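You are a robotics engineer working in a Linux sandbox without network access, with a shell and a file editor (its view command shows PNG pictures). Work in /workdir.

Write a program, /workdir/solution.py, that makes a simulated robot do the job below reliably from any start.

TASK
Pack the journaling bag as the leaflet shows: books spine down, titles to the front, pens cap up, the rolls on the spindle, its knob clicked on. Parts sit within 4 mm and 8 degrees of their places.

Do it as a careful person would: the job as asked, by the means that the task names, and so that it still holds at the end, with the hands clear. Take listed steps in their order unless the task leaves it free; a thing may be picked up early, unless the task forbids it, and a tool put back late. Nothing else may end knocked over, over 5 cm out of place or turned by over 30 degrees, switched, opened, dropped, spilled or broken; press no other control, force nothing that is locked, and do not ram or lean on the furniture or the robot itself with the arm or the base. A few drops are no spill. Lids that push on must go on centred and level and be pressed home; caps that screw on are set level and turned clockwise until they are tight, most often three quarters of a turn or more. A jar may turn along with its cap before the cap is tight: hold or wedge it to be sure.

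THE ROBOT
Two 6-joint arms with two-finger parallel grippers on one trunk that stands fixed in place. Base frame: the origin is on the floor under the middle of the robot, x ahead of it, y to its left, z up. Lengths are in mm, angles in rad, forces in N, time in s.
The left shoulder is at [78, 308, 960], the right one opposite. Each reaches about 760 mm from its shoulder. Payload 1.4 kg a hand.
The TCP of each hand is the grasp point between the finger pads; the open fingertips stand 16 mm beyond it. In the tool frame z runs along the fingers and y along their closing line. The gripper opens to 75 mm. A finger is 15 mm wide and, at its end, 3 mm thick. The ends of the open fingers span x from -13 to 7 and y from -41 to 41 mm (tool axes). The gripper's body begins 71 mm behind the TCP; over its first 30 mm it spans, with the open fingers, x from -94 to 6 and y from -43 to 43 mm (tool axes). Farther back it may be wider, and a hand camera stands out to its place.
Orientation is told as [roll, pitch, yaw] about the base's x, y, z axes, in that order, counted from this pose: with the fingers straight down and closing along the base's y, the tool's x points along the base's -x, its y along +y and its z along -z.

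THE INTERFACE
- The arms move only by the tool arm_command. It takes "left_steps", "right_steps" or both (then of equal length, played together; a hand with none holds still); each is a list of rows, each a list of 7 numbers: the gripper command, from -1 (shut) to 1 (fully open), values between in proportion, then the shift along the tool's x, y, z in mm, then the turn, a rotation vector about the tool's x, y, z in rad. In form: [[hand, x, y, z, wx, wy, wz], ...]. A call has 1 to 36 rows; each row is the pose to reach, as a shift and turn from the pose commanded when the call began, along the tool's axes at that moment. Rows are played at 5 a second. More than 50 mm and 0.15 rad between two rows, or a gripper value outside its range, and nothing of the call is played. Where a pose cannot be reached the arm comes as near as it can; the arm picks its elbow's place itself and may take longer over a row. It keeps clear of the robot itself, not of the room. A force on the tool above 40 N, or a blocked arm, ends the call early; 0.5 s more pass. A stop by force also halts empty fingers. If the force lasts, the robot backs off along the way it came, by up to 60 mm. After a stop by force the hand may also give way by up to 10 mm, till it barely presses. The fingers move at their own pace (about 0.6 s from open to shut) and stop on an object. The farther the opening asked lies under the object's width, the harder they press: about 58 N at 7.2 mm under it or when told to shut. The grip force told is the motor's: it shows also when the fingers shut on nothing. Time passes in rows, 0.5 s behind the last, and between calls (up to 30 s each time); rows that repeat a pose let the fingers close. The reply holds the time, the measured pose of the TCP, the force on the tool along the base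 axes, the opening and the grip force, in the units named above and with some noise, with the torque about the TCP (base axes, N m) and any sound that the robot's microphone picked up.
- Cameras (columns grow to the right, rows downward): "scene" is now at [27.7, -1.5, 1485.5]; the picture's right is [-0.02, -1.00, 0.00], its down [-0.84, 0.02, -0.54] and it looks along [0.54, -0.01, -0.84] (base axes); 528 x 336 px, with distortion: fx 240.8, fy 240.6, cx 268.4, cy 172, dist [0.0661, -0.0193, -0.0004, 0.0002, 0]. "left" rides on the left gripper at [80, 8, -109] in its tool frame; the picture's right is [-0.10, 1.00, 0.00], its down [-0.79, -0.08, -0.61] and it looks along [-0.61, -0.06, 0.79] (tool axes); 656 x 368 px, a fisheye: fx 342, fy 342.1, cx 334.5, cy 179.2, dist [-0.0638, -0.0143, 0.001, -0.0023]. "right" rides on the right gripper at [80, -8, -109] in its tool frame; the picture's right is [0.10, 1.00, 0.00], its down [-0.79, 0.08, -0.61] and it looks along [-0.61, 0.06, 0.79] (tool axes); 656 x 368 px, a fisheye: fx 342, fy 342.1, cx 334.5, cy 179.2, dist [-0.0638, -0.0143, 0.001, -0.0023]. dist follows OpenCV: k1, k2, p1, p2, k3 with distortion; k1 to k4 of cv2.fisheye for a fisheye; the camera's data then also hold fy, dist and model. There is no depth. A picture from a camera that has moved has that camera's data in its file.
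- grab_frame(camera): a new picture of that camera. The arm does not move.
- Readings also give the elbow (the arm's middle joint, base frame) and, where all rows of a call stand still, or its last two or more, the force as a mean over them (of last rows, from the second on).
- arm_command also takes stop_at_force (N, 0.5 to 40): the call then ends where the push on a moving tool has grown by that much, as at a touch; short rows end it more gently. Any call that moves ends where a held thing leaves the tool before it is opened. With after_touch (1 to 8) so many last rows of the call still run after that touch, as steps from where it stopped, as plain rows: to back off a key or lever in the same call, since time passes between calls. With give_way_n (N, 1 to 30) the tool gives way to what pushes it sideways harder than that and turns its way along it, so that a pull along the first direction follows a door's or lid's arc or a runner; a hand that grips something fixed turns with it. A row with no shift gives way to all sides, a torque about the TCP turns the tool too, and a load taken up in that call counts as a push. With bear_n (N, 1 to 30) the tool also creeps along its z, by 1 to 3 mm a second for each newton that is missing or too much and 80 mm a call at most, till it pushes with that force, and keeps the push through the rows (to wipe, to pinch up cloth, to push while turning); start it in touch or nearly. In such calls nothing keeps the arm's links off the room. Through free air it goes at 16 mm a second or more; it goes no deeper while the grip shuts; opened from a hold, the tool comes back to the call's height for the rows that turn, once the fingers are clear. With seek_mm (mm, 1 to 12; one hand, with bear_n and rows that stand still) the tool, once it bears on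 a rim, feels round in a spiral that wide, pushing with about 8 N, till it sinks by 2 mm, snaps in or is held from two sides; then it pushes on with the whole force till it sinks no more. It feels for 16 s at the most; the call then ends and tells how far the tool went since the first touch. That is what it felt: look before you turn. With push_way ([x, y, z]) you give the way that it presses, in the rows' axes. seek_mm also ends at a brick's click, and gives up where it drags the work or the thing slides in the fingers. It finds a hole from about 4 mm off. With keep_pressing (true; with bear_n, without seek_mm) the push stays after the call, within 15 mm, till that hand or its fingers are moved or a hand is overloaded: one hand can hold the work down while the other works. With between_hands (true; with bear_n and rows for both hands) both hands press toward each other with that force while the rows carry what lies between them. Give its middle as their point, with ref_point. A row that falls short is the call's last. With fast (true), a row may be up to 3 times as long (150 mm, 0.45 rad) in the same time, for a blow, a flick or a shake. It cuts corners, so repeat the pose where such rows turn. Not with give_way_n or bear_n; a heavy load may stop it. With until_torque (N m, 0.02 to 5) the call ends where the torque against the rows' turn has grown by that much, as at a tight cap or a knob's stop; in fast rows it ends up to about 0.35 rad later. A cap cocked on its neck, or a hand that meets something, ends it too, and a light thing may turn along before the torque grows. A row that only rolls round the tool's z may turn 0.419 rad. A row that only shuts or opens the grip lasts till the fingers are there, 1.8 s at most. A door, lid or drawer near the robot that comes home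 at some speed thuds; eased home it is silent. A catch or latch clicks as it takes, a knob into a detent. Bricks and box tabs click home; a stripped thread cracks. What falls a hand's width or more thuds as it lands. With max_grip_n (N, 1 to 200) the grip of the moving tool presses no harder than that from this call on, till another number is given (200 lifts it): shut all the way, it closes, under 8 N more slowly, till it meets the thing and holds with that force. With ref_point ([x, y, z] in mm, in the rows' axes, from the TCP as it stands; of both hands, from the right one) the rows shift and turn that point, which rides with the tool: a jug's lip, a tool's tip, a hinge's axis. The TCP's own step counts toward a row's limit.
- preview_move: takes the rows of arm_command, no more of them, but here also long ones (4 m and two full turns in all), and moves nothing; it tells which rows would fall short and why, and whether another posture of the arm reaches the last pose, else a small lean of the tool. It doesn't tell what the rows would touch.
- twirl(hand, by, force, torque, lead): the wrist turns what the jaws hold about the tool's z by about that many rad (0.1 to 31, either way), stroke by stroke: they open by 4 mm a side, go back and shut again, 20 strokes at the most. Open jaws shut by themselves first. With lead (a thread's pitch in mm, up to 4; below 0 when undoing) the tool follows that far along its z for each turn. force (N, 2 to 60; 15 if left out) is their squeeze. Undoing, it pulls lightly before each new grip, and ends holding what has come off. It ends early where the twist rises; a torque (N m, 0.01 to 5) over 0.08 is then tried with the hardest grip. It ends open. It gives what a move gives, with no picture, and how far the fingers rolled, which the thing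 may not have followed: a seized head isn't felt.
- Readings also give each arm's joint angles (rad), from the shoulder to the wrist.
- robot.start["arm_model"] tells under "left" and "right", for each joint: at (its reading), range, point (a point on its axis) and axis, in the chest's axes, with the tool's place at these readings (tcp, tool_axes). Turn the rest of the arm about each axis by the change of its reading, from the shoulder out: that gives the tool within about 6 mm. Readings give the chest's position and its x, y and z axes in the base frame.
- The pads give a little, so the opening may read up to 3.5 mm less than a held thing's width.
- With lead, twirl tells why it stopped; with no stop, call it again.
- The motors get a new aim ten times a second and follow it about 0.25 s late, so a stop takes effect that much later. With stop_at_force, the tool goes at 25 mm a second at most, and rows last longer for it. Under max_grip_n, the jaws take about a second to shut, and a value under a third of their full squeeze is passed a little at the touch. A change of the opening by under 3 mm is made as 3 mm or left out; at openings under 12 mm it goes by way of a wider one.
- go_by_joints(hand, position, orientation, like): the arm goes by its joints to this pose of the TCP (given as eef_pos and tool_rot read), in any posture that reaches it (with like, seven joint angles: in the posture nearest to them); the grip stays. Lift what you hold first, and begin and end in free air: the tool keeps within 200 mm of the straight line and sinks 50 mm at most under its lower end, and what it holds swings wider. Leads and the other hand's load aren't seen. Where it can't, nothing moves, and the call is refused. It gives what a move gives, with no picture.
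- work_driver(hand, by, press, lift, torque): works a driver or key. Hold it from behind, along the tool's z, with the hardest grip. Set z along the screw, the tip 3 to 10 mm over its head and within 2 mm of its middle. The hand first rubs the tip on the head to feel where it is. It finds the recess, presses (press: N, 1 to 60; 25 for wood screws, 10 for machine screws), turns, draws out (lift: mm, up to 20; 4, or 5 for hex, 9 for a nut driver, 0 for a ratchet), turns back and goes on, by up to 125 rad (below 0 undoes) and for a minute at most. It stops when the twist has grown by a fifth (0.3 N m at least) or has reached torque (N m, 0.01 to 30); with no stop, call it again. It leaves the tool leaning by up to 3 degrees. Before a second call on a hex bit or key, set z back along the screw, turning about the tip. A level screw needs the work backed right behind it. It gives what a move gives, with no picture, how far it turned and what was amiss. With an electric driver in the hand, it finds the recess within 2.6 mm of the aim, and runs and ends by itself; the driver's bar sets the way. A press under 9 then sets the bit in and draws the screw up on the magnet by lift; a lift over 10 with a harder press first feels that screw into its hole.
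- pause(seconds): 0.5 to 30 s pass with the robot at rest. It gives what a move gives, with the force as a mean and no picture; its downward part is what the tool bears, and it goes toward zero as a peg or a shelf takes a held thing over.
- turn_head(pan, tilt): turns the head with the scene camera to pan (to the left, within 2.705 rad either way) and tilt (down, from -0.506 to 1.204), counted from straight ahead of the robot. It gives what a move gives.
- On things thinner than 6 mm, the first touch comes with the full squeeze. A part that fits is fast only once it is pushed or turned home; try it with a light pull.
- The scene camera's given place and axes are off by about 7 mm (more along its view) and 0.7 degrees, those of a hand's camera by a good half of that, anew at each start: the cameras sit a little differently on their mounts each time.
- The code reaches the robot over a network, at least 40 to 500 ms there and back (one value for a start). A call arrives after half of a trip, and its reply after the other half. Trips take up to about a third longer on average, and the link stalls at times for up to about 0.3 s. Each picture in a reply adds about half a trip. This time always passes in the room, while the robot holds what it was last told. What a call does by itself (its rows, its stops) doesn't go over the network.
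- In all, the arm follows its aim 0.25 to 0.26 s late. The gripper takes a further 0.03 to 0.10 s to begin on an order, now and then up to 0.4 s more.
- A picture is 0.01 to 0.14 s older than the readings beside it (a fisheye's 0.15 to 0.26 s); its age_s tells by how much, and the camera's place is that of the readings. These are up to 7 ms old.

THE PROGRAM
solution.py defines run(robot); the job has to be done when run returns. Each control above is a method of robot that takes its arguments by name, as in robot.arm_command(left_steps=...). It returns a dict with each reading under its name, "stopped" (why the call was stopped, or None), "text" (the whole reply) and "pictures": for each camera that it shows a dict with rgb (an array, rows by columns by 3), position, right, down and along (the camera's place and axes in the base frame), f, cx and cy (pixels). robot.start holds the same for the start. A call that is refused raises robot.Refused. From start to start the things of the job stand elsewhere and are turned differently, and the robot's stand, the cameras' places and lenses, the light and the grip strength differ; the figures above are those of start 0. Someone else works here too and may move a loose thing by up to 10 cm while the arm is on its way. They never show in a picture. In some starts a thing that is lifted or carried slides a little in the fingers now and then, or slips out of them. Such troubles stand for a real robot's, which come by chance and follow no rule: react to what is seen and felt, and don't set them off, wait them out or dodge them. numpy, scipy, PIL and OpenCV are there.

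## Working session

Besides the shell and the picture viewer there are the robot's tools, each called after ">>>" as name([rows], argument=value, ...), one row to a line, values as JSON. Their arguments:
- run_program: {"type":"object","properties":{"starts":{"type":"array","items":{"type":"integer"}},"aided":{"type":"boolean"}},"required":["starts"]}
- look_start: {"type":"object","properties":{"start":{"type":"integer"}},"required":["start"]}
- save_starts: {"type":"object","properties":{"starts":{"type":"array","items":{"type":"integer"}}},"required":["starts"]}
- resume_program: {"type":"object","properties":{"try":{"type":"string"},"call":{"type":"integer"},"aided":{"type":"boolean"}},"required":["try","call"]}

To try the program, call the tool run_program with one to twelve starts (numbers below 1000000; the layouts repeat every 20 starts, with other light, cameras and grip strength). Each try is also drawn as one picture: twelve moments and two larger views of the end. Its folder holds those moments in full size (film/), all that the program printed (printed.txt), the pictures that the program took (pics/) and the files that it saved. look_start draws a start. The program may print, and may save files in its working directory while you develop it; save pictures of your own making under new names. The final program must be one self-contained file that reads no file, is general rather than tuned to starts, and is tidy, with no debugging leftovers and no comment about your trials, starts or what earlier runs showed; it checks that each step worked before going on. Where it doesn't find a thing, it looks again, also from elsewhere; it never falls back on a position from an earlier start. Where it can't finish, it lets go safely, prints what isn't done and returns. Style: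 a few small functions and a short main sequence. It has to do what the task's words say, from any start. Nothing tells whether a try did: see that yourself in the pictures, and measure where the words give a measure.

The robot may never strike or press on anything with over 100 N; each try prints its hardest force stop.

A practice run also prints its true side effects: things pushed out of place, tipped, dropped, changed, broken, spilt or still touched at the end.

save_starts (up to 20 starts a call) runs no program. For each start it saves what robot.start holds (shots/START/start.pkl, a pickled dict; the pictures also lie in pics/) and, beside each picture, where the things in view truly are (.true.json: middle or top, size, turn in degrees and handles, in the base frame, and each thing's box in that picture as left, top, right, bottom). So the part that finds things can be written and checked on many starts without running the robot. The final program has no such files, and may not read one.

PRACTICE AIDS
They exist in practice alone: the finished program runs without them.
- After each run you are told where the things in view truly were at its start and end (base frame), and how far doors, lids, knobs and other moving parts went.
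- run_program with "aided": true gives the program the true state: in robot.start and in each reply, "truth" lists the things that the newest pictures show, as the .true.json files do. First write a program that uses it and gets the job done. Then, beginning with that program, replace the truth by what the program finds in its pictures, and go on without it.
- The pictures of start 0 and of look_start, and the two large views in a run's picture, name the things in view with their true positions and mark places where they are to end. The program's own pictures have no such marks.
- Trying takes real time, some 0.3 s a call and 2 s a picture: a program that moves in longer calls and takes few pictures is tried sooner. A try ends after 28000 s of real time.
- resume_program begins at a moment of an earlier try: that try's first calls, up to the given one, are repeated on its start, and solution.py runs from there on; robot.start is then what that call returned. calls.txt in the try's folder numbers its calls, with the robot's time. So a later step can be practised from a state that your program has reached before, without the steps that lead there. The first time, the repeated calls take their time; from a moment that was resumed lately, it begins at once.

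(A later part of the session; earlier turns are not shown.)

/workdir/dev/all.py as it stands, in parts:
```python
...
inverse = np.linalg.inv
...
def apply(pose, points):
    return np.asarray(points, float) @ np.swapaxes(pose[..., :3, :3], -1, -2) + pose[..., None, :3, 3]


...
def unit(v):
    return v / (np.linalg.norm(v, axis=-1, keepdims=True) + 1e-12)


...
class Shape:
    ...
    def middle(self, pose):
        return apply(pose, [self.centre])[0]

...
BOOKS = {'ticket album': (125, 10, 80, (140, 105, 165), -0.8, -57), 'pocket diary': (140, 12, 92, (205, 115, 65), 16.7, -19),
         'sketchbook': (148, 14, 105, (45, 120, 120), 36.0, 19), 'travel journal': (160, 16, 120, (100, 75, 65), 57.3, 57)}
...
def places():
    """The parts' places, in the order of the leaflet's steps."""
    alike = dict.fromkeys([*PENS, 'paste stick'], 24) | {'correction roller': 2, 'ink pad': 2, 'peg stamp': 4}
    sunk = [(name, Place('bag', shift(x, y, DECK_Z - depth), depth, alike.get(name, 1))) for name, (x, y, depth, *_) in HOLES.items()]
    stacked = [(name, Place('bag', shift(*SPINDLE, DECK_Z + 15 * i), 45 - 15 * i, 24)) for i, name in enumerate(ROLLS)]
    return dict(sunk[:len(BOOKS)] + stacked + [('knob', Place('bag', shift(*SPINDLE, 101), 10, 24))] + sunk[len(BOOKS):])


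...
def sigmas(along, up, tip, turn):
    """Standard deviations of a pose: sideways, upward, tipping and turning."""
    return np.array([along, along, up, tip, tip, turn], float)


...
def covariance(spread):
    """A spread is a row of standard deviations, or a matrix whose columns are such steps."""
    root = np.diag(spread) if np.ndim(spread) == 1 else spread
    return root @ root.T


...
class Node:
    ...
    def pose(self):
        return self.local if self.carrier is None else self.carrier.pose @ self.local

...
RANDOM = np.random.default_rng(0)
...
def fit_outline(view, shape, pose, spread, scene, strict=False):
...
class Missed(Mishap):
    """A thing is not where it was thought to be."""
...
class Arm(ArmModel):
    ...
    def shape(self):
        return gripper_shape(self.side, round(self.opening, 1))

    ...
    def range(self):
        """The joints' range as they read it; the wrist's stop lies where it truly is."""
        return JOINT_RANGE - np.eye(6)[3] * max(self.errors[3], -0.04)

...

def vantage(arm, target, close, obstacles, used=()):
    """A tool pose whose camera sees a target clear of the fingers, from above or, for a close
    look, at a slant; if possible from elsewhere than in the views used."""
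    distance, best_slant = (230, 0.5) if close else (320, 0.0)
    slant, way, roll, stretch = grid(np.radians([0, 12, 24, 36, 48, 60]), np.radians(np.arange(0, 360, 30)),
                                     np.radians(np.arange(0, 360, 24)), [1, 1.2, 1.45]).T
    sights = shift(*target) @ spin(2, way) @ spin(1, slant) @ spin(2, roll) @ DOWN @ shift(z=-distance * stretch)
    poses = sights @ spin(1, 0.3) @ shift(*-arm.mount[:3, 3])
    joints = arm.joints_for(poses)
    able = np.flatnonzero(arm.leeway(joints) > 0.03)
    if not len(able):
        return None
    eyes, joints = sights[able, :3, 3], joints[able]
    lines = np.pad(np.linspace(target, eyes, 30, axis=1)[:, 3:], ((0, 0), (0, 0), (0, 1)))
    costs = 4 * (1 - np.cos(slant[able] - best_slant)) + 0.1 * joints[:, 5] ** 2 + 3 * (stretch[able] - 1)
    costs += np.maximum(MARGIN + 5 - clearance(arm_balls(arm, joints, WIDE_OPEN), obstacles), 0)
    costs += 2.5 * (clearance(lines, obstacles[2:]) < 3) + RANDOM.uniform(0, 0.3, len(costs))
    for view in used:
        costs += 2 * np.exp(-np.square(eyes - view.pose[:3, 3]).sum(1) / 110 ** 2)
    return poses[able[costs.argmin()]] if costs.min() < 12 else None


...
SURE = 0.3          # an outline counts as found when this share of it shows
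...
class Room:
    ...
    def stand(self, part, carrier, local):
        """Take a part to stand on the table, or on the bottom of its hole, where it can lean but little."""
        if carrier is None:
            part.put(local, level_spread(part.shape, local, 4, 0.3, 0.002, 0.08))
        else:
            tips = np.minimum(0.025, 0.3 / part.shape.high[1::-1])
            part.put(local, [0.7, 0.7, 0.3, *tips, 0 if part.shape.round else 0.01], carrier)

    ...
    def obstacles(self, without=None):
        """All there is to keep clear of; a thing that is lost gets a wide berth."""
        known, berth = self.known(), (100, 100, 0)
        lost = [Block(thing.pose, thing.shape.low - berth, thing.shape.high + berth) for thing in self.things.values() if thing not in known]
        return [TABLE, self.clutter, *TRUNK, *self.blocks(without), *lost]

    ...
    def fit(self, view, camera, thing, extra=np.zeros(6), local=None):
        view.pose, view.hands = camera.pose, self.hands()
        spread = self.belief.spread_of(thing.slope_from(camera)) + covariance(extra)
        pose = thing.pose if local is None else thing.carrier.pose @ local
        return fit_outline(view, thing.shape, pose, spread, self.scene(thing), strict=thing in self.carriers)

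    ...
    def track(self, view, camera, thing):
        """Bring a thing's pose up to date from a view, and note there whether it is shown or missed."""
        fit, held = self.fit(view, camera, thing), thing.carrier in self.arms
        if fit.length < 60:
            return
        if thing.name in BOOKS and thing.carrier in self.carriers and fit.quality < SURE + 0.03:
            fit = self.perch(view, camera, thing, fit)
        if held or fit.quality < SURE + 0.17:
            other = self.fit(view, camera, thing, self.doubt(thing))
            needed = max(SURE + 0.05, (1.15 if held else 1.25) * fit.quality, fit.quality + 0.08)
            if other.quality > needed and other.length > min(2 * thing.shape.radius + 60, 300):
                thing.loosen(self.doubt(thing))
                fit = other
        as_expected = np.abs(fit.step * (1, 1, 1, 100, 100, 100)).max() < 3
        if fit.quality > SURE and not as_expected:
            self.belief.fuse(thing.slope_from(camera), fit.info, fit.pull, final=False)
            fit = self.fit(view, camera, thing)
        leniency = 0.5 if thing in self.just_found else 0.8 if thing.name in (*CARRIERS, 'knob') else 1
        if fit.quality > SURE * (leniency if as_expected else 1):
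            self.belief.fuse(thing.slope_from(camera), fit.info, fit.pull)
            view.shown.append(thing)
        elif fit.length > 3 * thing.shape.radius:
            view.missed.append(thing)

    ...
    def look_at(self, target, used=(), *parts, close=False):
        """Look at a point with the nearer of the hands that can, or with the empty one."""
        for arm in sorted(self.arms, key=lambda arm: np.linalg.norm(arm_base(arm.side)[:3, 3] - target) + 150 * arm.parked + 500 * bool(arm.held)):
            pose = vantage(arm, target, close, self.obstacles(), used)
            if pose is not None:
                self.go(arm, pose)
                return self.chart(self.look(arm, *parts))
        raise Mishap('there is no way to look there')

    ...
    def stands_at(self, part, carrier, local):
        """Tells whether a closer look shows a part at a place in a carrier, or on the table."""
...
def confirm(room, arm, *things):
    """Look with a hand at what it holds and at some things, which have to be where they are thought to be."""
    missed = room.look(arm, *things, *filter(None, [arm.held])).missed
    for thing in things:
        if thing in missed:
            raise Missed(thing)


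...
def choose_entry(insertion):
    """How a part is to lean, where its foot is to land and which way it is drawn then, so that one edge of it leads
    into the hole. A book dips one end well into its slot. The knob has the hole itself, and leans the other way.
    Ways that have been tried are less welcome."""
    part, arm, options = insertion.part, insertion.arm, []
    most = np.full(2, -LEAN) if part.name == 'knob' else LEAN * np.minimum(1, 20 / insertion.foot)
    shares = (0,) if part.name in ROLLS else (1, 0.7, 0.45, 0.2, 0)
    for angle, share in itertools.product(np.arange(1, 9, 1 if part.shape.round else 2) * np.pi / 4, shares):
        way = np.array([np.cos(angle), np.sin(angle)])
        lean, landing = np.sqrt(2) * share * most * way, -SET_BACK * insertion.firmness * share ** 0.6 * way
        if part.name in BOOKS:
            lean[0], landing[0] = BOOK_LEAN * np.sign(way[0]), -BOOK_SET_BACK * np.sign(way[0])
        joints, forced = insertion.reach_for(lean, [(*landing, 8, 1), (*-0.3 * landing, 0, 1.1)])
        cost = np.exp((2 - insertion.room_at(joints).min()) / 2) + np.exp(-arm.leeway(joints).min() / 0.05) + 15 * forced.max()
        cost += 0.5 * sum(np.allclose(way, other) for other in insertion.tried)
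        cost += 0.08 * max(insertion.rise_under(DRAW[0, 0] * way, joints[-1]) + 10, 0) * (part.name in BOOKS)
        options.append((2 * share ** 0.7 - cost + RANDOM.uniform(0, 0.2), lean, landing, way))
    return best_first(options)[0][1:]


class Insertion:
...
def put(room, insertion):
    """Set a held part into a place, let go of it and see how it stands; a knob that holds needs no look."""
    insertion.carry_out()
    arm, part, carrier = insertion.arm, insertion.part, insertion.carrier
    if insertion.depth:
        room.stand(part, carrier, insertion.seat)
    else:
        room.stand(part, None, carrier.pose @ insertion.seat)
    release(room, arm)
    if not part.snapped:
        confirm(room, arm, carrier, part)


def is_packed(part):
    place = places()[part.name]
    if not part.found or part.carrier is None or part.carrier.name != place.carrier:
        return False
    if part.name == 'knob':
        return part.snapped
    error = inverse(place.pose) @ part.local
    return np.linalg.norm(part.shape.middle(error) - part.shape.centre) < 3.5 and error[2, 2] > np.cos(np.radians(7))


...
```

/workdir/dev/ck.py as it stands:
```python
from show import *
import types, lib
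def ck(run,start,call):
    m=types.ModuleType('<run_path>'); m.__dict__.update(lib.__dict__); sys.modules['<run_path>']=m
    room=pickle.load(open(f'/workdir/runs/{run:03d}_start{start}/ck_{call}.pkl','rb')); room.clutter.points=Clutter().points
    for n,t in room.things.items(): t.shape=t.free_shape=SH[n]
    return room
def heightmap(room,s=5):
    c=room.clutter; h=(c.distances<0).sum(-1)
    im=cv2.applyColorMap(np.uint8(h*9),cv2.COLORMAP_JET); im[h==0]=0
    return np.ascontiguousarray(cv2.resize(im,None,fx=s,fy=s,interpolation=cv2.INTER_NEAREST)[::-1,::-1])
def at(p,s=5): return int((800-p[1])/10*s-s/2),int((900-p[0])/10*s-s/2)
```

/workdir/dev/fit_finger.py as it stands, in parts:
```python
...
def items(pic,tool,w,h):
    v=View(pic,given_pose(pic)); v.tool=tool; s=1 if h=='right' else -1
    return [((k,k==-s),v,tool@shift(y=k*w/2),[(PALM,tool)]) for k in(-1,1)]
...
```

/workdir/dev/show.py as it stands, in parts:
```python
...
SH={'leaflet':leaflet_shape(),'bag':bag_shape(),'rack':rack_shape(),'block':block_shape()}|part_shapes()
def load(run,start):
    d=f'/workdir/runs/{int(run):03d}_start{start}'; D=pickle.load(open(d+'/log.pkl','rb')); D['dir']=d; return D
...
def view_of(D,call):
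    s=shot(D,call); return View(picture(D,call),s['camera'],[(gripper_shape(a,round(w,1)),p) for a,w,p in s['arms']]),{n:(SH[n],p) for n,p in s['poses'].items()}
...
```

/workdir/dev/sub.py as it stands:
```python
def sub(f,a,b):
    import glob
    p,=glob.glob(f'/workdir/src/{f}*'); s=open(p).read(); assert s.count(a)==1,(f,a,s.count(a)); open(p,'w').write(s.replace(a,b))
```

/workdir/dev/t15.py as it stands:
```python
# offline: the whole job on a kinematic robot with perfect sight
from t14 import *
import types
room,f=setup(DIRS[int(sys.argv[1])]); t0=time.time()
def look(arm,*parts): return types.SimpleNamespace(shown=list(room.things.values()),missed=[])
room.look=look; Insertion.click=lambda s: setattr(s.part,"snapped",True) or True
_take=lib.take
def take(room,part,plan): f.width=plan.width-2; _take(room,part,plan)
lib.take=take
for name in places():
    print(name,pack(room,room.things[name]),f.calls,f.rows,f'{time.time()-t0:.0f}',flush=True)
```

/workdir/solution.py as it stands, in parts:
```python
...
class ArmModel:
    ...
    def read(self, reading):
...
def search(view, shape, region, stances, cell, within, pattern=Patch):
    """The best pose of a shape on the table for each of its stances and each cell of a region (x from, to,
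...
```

```bash
cd /workdir/dev; export OMP_NUM_THREADS=1 OPENBLAS_NUM_THREADS=1; cat > u2.py <<'E'
from sub import sub
sub('p8','''        if thing.name in BOOKS and thing.carrier in self.carriers and fit.quality < SURE + 0.03:
''','''        if thing.name in BOOKS and thing.carrier in self.carriers and thing.carrier not in view.missed and fit.quality < SURE + 0.03:
''')
sub('p7','''def vantage(arm, target, close, obstacles, used=()):
    """A tool pose whose camera sees a target clear of the fingers, from above or, for a close
    look, at a slant; if possible from elsewhere than in the views used."""''','''def vantage(arm, target, close, obstacles, used=(), faces=()):
    """A tool pose whose camera sees a target clear of the fingers, from above or, for a close look, at
    a slant; if possible from elsewhere than in the views used, and not along faces with the given normals."""''')
sub('p7','''    return poses[able[costs.argmin()]] if costs.min() < 12 else None
''','''    for normal in faces:
        costs += 6 * np.maximum(0.55 - np.abs(unit(eyes - target) @ normal), 0)
    return poses[able[costs.argmin()]] if costs.min() < 12 else None
''')
sub('p8','''        """Look at a point with the nearer of the hands that can, or with the empty one."""
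''','''        """Look at a point with the nearer of the hands that can, or with the empty one. Seen along its
        covers, a book that is caught on the edge of its slot looks seated, so books are looked at from the side."""
        covers = [part.pose[:3, 1] for part in parts if part.name in BOOKS]
''')
sub('p8','vantage(arm, target, close, self.obstacles(), used)','vantage(arm, target, close, self.obstacles(), used, covers)')
sub('p9','''    if not part.snapped:
        confirm(room, arm, carrier, part)


def is_packed(part):
''','''    if part.name in BOOKS:
        if not room.stands_at(part, carrier, insertion.seat):
            raise Missed(part)
    elif not part.snapped:
        confirm(room, arm, carrier, part)


def is_packed(part):
    """Whether a part has been seen upright and all the way down in its hole, which centres it."""
''')
sub('p9','''    return np.linalg.norm(part.shape.middle(error) - part.shape.centre) < 3.5 and error[2, 2] > np.cos(np.radians(7))''',
'''    return (np.abs(part.shape.middle(error) - part.shape.centre) < (7, 7, 3.5)).all() and error[2, 2] > np.cos(np.radians(7))''')
E
python u2.py; cat > s98.py <<'E'
from ck import *
np.set_printoptions(suppress=True,precision=2,linewidth=170)
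for s in (100,107,101,105,103,104):
    calls=sorted(int(f.split('_')[-1][:-4]) for f in glob.glob(f'/workdir/runs/027_start{s}/ck_*.pkl'))
    for k,name in enumerate(BOOKS):
        room=ck(27,s,calls[k+1]); part=room.things[name]; room.stand(part,room.things['bag'],places()[name].pose)
        t=apply(part.pose,[part.shape.centre*(1,1,1.6)])[0]; out=[]
        for arm in room.arms:
            p=vantage(arm,t,True,room.obstacles(),(),[part.pose[:3,1]])
            out.append(None if p is None else (inverse(part.pose)[:3,:3]@((p@arm.mount)[:3,3]-t)).round())
        print(s,name[:6],out)
E
(python t15.py 3 2>&1 | tail -2) & python s98.py; wait; rm -f ../v/a.png; python show.py 28 107 2 1.2 135 139 142 131; grep -E "^\[13[5-9]\]" ../runs/028_start107/notes.txt | cut -c1-100; sed -n '134,143p' ../runs/028_start107/calls.txt | cut -c1-200
```

```text
100 ticket [array([ -86., -148.,  154.]), array([  -0., -135.,  186.])]
100 pocket [array([  -0., -135.,  186.]), array([  -0., -135.,  186.])]
100 sketch [array([  -0., -135.,  186.]), array([  -0., -135.,  186.])]
100 travel [array([ -86., -148.,  154.]), array([  -0., -135.,  186.])]
107 ticket [array([  -0., -135.,  186.]), array([  -0., -135.,  186.])]
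107 pocket [array([ -86., -148.,  154.]), array([  -0., -135.,  186.])]
107 sketch [array([ -87., -147.,  154.]), array([  -1., -135.,  186.])]
107 travel [array([  -5., -135.,  186.]), array([  -5., -135.,  186.])]
101 ticket [array([   3., -135.,  186.]), array([   3., -135.,  186.])]
101 pocket [array([   3., -135.,  186.]), array([   3., -135.,  186.])]
101 sketch [array([   3., -135.,  186.]), array([   3., -135.,  186.])]
101 travel [array([ -82., -150.,  154.]), array([   3., -135.,  186.])]
105 ticket [array([  -0., -135.,  186.]), array([  -0., -135.,  186.])]
105 pocket [array([  -0., -135.,  186.]), array([  -0., -135.,  186.])]
105 sketch [array([  -0., -135.,  186.]), array([  -0., -135.,  186.])]
105 travel [array([  -1., -135.,  186.]), array([  -1., -135.,  186.])]
103 ticket [array([  -2., -135.,  186.]), array([  -2., -135.,  186.])]
103 pocket [array([  -2., -135.,  186.]), array([  -2., -135.,  186.])]
103 sketch [array([  -2., -135.,  186.]), array([  -2., -135.,  186.])]
103 travel [array([  -2., -135.,  186.]), array([  -2., -135.,  186.])]
104 ticket [array([ -35., -131.,  186.]), array([  35., -130.,  186.])]
104 pocket [array([ -35., -131.,  186.]), array([  35., -130.,  186.])]
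104 sketch [array([ -35., -131.,  186.]), array([ -35., -131.,  186.])]
104 travel [array([ -36., -131.,  186.]), array([  34., -131.,  186.])]
    ^^^^^^^^^^^
AttributeError: 'types.SimpleNamespace' object has no attribute 'screen'
[135]   look l bag:0.60/229/2.8 rack:0.48/780/2.0 travel:0.54/637/2.4 correc:0.41>0.45/140/1.5
[139] PERCH travel journal 0.06 -> 0.37 [-26.4  57.   19.    0.    9.2   0. ]
[139]   look l bag:0.06>0.12/251/6.0 rack:0.10/869/5.2 travel:0.06>0.36/920/11.2 correc:0.06>0.18/14
134 392.4 s arm_command
135 392.6 s grab_frame
136 394.7 s arm_command
137 396.2 s arm_command
138 396.5 s grab_frame
139 396.8 s grab_frame
140 402.3 s arm_command
141 404.1 s arm_command
142 404.2 s grab_frame
143 409.5 s arm_command
```

View /workdir/v/a.png

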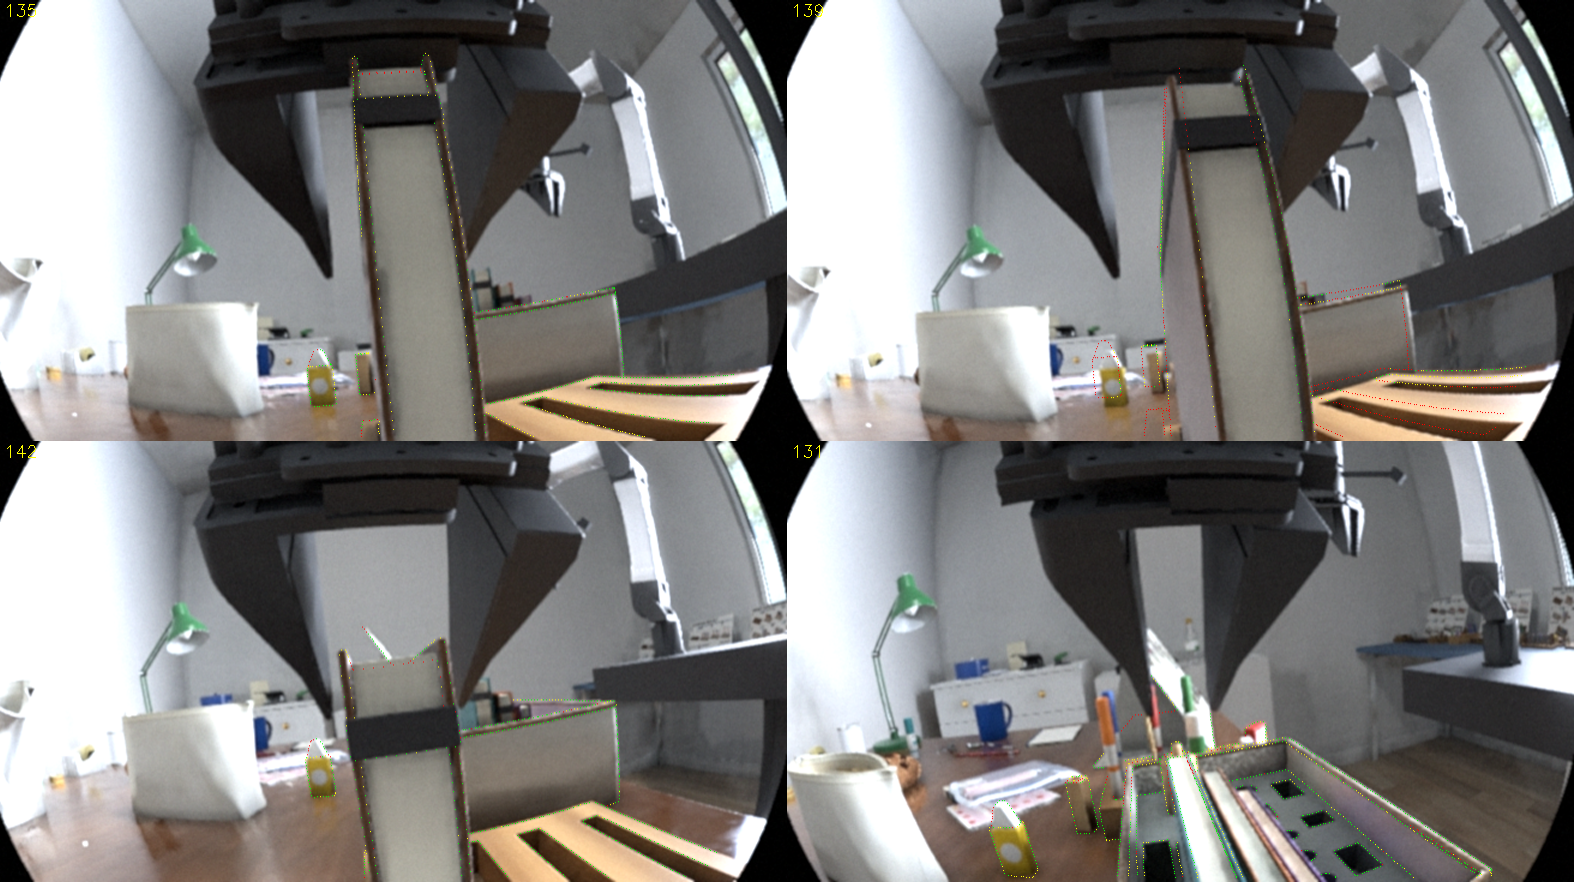

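```bash
cd /workdir/dev; export OMP_NUM_THREADS=1 OPENBLAS_NUM_THREADS=1; cat t15.py; python t15.py 3 2>&1 | tail -12
```

```text
# offline: the whole job on a kinematic robot with perfect sight
from t14 import *
import types
room,f=setup(DIRS[int(sys.argv[1])]); t0=time.time()
def look(arm,*parts): return types.SimpleNamespace(shown=list(room.things.values()),missed=[])
room.look=look; Insertion.click=lambda s: setattr(s.part,"snapped",True) or True
_take=lib.take
def take(room,part,plan): f.width=plan.width-2; _take(room,part,plan)
lib.take=take
for name in places():
    print(name,pack(room,room.things[name]),f.calls,f.rows,f'{time.time()-t0:.0f}',flush=True)
    if not room.stands_at(part, carrier, insertion.seat):
           ~~~~~~~~~~~~~~^^^^^^^^^^^^^^^^^^^^^^^^^^^^^^^
  File "/workdir/dev/all.py", line 1638, in stands_at
    views.append(self.look_at(apply(part.pose, [part.shape.centre * (1, 1, 1.6)])[0], views, part, close=True))
                 ~~~~~~~~~~~~^^^^^^^^^^^^^^^^^^^^^^^^^^^^^^^^^^^^^^^^^^^^^^^^^^^^^^^^^^^^^^^^^^^^^^^^^^^^^^^^^
  File "/workdir/dev/all.py", line 1490, in look_at
    return self.chart(self.look(arm, *parts))
           ~~~~~~~~~~^^^^^^^^^^^^^^^^^^^^^^^^
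  File "/workdir/dev/all.py", line 1503, in chart
    view.screen(self.scene())
    ^^^^^^^^^^^
AttributeError: 'types.SimpleNamespace' object has no attribute 'screen'
```

```bash
cd /workdir/dev; export OMP_NUM_THREADS=1 OPENBLAS_NUM_THREADS=1; sed -i 's/^def look(arm,\*parts): return types.SimpleNamespace(shown=list(room.things.values()),missed=\[\])/def look(arm,*parts): return types.SimpleNamespace(shown=list(room.things.values()),missed=[],pose=arm.camera.pose)\nroom.chart=lambda v: v/' t15.py; (python t15.py 3 2>&1 | tail -20) & 
cat > s99.py <<'E'
# quality of the seated books in side views of later shots
from show import *
for s in range(100,110):
    D=load(27,s); out=[]
    for sh in D['shots']:
        if 'travel journal' not in sh['poses'] or 'bag' not in sh['poses'] or sh['fits'].get('bag',(0,))[0]<0.4: continue
        for name in ('sketchbook','pocket diary'):
            if name not in sh['poses']: continue
            p=sh['poses'][name]; eye=(inverse(p)@sh['camera'])[:3,3]-(0,0,84)
            if np.linalg.norm((inverse(sh['poses']['bag'])@p-places()[name].pose)[:3,3])<4 and eye[1]<-0.45*np.linalg.norm(eye) and np.linalg.norm(eye)<300 and len(out)<6 and RANDOM.random()<0.3:
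                v,sc=view_of(D,sh['call']); f=fit_outline(v,SH[name],p,covariance(sigmas(0.7,0.5,0.01,0.005)),[x for k,x in sc.items() if k!=name])
                if f.length>300: out.append(f'{name[:2]} {f.quality:.2f}/{f.length:.0f}')
    print(s,out,flush=True)
E
timeout 100 python s99.py; wait
```

```text
100 ['po 0.50/469', 'sk 0.48/382', 'po 0.57/399', 'sk 0.52/435', 'po 0.51/501', 'sk 0.51/520']
101 ['po 0.46/755', 'sk 0.57/440', 'sk 0.68/444', 'sk 0.44/509', 'po 0.33/459', 'sk 0.45/715']
102 ['po 0.45/1130', 'po 0.43/1130', 'po 0.46/1063', 'sk 0.46/1275', 'po 0.44/569', 'po 0.40/718']
103 ['po 0.56/512', 'sk 0.51/866', 'sk 0.44/605', 'sk 0.44/413', 'sk 0.32/732', 'sk 0.50/626']
104 ['po 0.54/385', 'sk 0.70/300', 'po 0.54/334', 'po 0.41/436', 'po 0.56/708', 'sk 0.37/731']
105 ['sk 0.55/665', 'sk 0.53/759', 'sk 0.53/777', 'sk 0.50/882', 'sk 0.64/310', 'po 0.54/582']
106 ['sk 0.43/509', 'po 0.45/864', 'sk 0.55/322', 'po 0.40/832', 'sk 0.44/956', 'po 0.54/979']
107 ['sk 0.13/941', 'sk 0.16/310', 'sk 0.16/366', 'po 0.55/339', 'po 0.50/1035', 'sk 0.16/1266']
108 ['sk 0.41/958', 'sk 0.43/716', 'po 0.49/864', 'po 0.50/690', 'sk 0.31/753', 'po 0.41/522']
109 ['sk 0.52/385', 'sk 0.33/513', 'sk 0.47/497', 'sk 0.43/480', 'sk 0.45/604', 'po 0.54/709']
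ticket album True 14 153 2
pocket diary True 27 290 3
sketchbook True 40 431 5
travel journal True 53 571 7
teal roll True 65 689 8
cream roll True 77 819 8
black roll True 88 928 9
knob True 99 1087 10
eraser True 112 1246 11
correction roller True 124 1361 12
peg stamp True 136 1486 15
ink pad True 148 1615 16
paste stick True 160 1754 18
ruler True 172 1878 19
red pen True 184 2025 22
orange pen True 197 2197 25
green pen True 209 2343 28
blue pen True 221 2525 31
purple pen True 233 2672 33
```

```bash
cd /workdir; cat src/p[0-9]*.py > solution.py; rm -rf /tmp/src_029; cp -r src /tmp/src_029; sed -n 1,45p solution.py; python - <<'E'
import ast,re
s=open('/workdir/solution.py').read(); t=ast.parse(s)
names=set()
for n in ast.walk(t):
    if isinstance(n,(ast.FunctionDef,ast.ClassDef)): names.add(n.name)
    if isinstance(n,(ast.Import,ast.ImportFrom)): names|={(a.asname or a.name) for a in n.names}
for n in t.body:
    if isinstance(n,ast.Assign): names|={x.id for x in ast.walk(n) if isinstance(x,ast.Name) and isinstance(x.ctx,ast.Store)}
print('used once:',[n for n in names if len(re.findall(r'\b'+n+r'\b',s))<2])
print('longest line',max(map(len,s.split('\n'))),'lines',s.count('\n'))
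print([l for l in s.split('\n') if re.search(r'\b(open\(|pickle|truth|trial|start \d|earlier|debug|TODO|print\()',l)])
E
grep -n "#" solution.py | cut -c1-170
```

```text
"""Pack the journaling bag as its leaflet shows.

Every thing is a small model of convex solids. The models' outlines are fitted to the camera
pictures, and one Kalman filter keeps the places of the things together with the errors of the
arms and cameras. Each part is looked at, gripped, measured in the hand, set into its place and
looked at again. Lengths are in mm, angles in rad; poses are 4 x 4 matrices.
"""
import contextlib
import functools
import itertools
from dataclasses import dataclass

import cv2
import numpy as np
from scipy import ndimage
from scipy.linalg import eigvalsh
from scipy.spatial import ConvexHull
from scipy.spatial.transform import Rotation

TABLE_Z = 750.0
DOWN = np.diag([-1.0, 1.0, -1.0, 1.0])      # the tool's axes with the fingers straight down
inverse = np.linalg.inv


# ---------------------------------------------------------------- poses and kinematics

def shift(x=0.0, y=0.0, z=0.0):
    x, y, z = np.broadcast_arrays(x, y, z)
    pose = np.tile(np.eye(4), x.shape + (1, 1))
    pose[..., :3, 3] = np.stack([x, y, z], -1)
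    return pose


def spin(axis, angle):
    """The turn about the x (0), y (1) or z (2) axis."""
    angle = np.asarray(angle, float)
    pose = np.tile(np.eye(4), angle.shape + (1, 1))
    i, j = (axis + 1) % 3, (axis + 2) % 3
    pose[..., i, i] = pose[..., j, j] = np.cos(angle)
    pose[..., j, i], pose[..., i, j] = np.sin(angle), -np.sin(angle)
    return pose


def pose_of(step):
    """The pose for a shift and a rotation vector, six numbers."""
used once: []
longest line 153 lines 2155
["    print(f'Trying again: {mishap}.')", "        print(f'Giving up: {mishap}.')", "    print('Not packed: ' + ', '.join(left) if left else 'The bag is packed.')"]
21:DOWN = np.diag([-1.0, 1.0, -1.0, 1.0])      # the tool's axes with the fingers straight down
25:# ---------------------------------------------------------------- poses and kinematics
127:# ---------------------------------------------------------------- solids and shapes
166:        # Each row: a point on an edge, the piece of edge it stands for, the normals of the two faces.
265:# ---------------------------------------------------------------- what the things look like
270:DECK_Z, RIM_Z, RACK_Z, BLOCK_Z = 55.0, 83.3, 28.0, 36.0      # heights; the deck is the top of the bag's insert
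273:# Cuts through a finger: z, x of its far edge, y of its inner and outer face.
276:# name: length, thickness, height, colour, y of its slot in the bag, y of its slot in the rack
281:# name: colour, place in the block; in the bag they stand in this order from the left
284:# The bag's holes. name: x, y, depth, and the diameter or the length and width
291:# The leaflet's board and foot, from their left front corner: pose, size and colour
406:# ---------------------------------------------------------------- what is known, and how well
501:        self.rest = None        # its carrier and its pose there when it was picked up
565:# ---------------------------------------------------------------- fitting outlines to pictures
612:    COARSE = np.array([164, 92])        # the size of its depth map
619:        self.shown, self.missed = [], []        # the things that it bears out, and those that it doesn't
705:        self.slopes = np.concatenate([lens, -lens @ skew(self.points)], -1)     # pixels per step of the pose
783:    # A slim shape's size in the picture tells little of its distance.
896:# ---------------------------------------------------------------- driving an arm
899:FRICTION = np.array([4, 15, 9, 7, 6, 6]) / 1000     # how far each joint trails its command
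900:SAG = np.array([10, 20, 15, 30, 30, 15]) / 1000      # the most that it hangs back beyond that
901:STIFFNESS = np.array([80, 80, 80, 10, 10, 10])       # N m per rad
902:STRETCH = np.array([0, -0.5, 1, -0.5, 0, 0])         # with a straight elbow, the joints move the tool least this way
905:PAD = 8.0           # the middle of the finger pads lies this far beyond the TCP
1006:            if stopped:         # this resets the other arm's command, too
1062:# ---------------------------------------------------------------- keeping clear of things
1064:MARGIN = 22.0       # the room kept round the hand on its way
1102:    TALLEST = 17        # in cells
1249:# ---------------------------------------------------------------- choosing how to hold a part
1306:# ---------------------------------------------------------------- finding and following the things
1310:GLANCES = ((0, 1.0), (-0.5, 0.9), (0.5, 0.9), (0, 1.15))        # the head's pan and tilt
1312:SURE = 0.3          # an outline counts as found when this share of it shows
1408:    # Moving about
1423:    # Following what has been found
1508:    # Finding things
1680:# ---------------------------------------------------------------- planning a part's way
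1757:    front = min(apply(carrier.pose, carrier.shape.skin)[:, 0].min() for carrier in room.carriers)      # the table reaches this far
1785:# ---------------------------------------------------------------- taking a part
1843:    if part.name == 'eraser':       # it gives in the grip
1853:# ---------------------------------------------------------------- setting a part into its place
1855:LEAN, SET_BACK = 0.14, 3.0          # how far a part leans about each axis to enter its hole, and how far back its foot lands
1856:BOOK_LEAN, BOOK_SET_BACK = 0.09, 5.0        # the same along a book
1857:BEAR = 3.0                          # the force that a foot bears down with
1858:# The pulls on a foot, toward the hole and across.
1992:                with contextlib.suppress(Mishap):       # a hard push ends with the arm told to be blocked
2050:# ---------------------------------------------------------------- the job
2053:HOPELESS = 30       # a move that costs more than this would hit something
```

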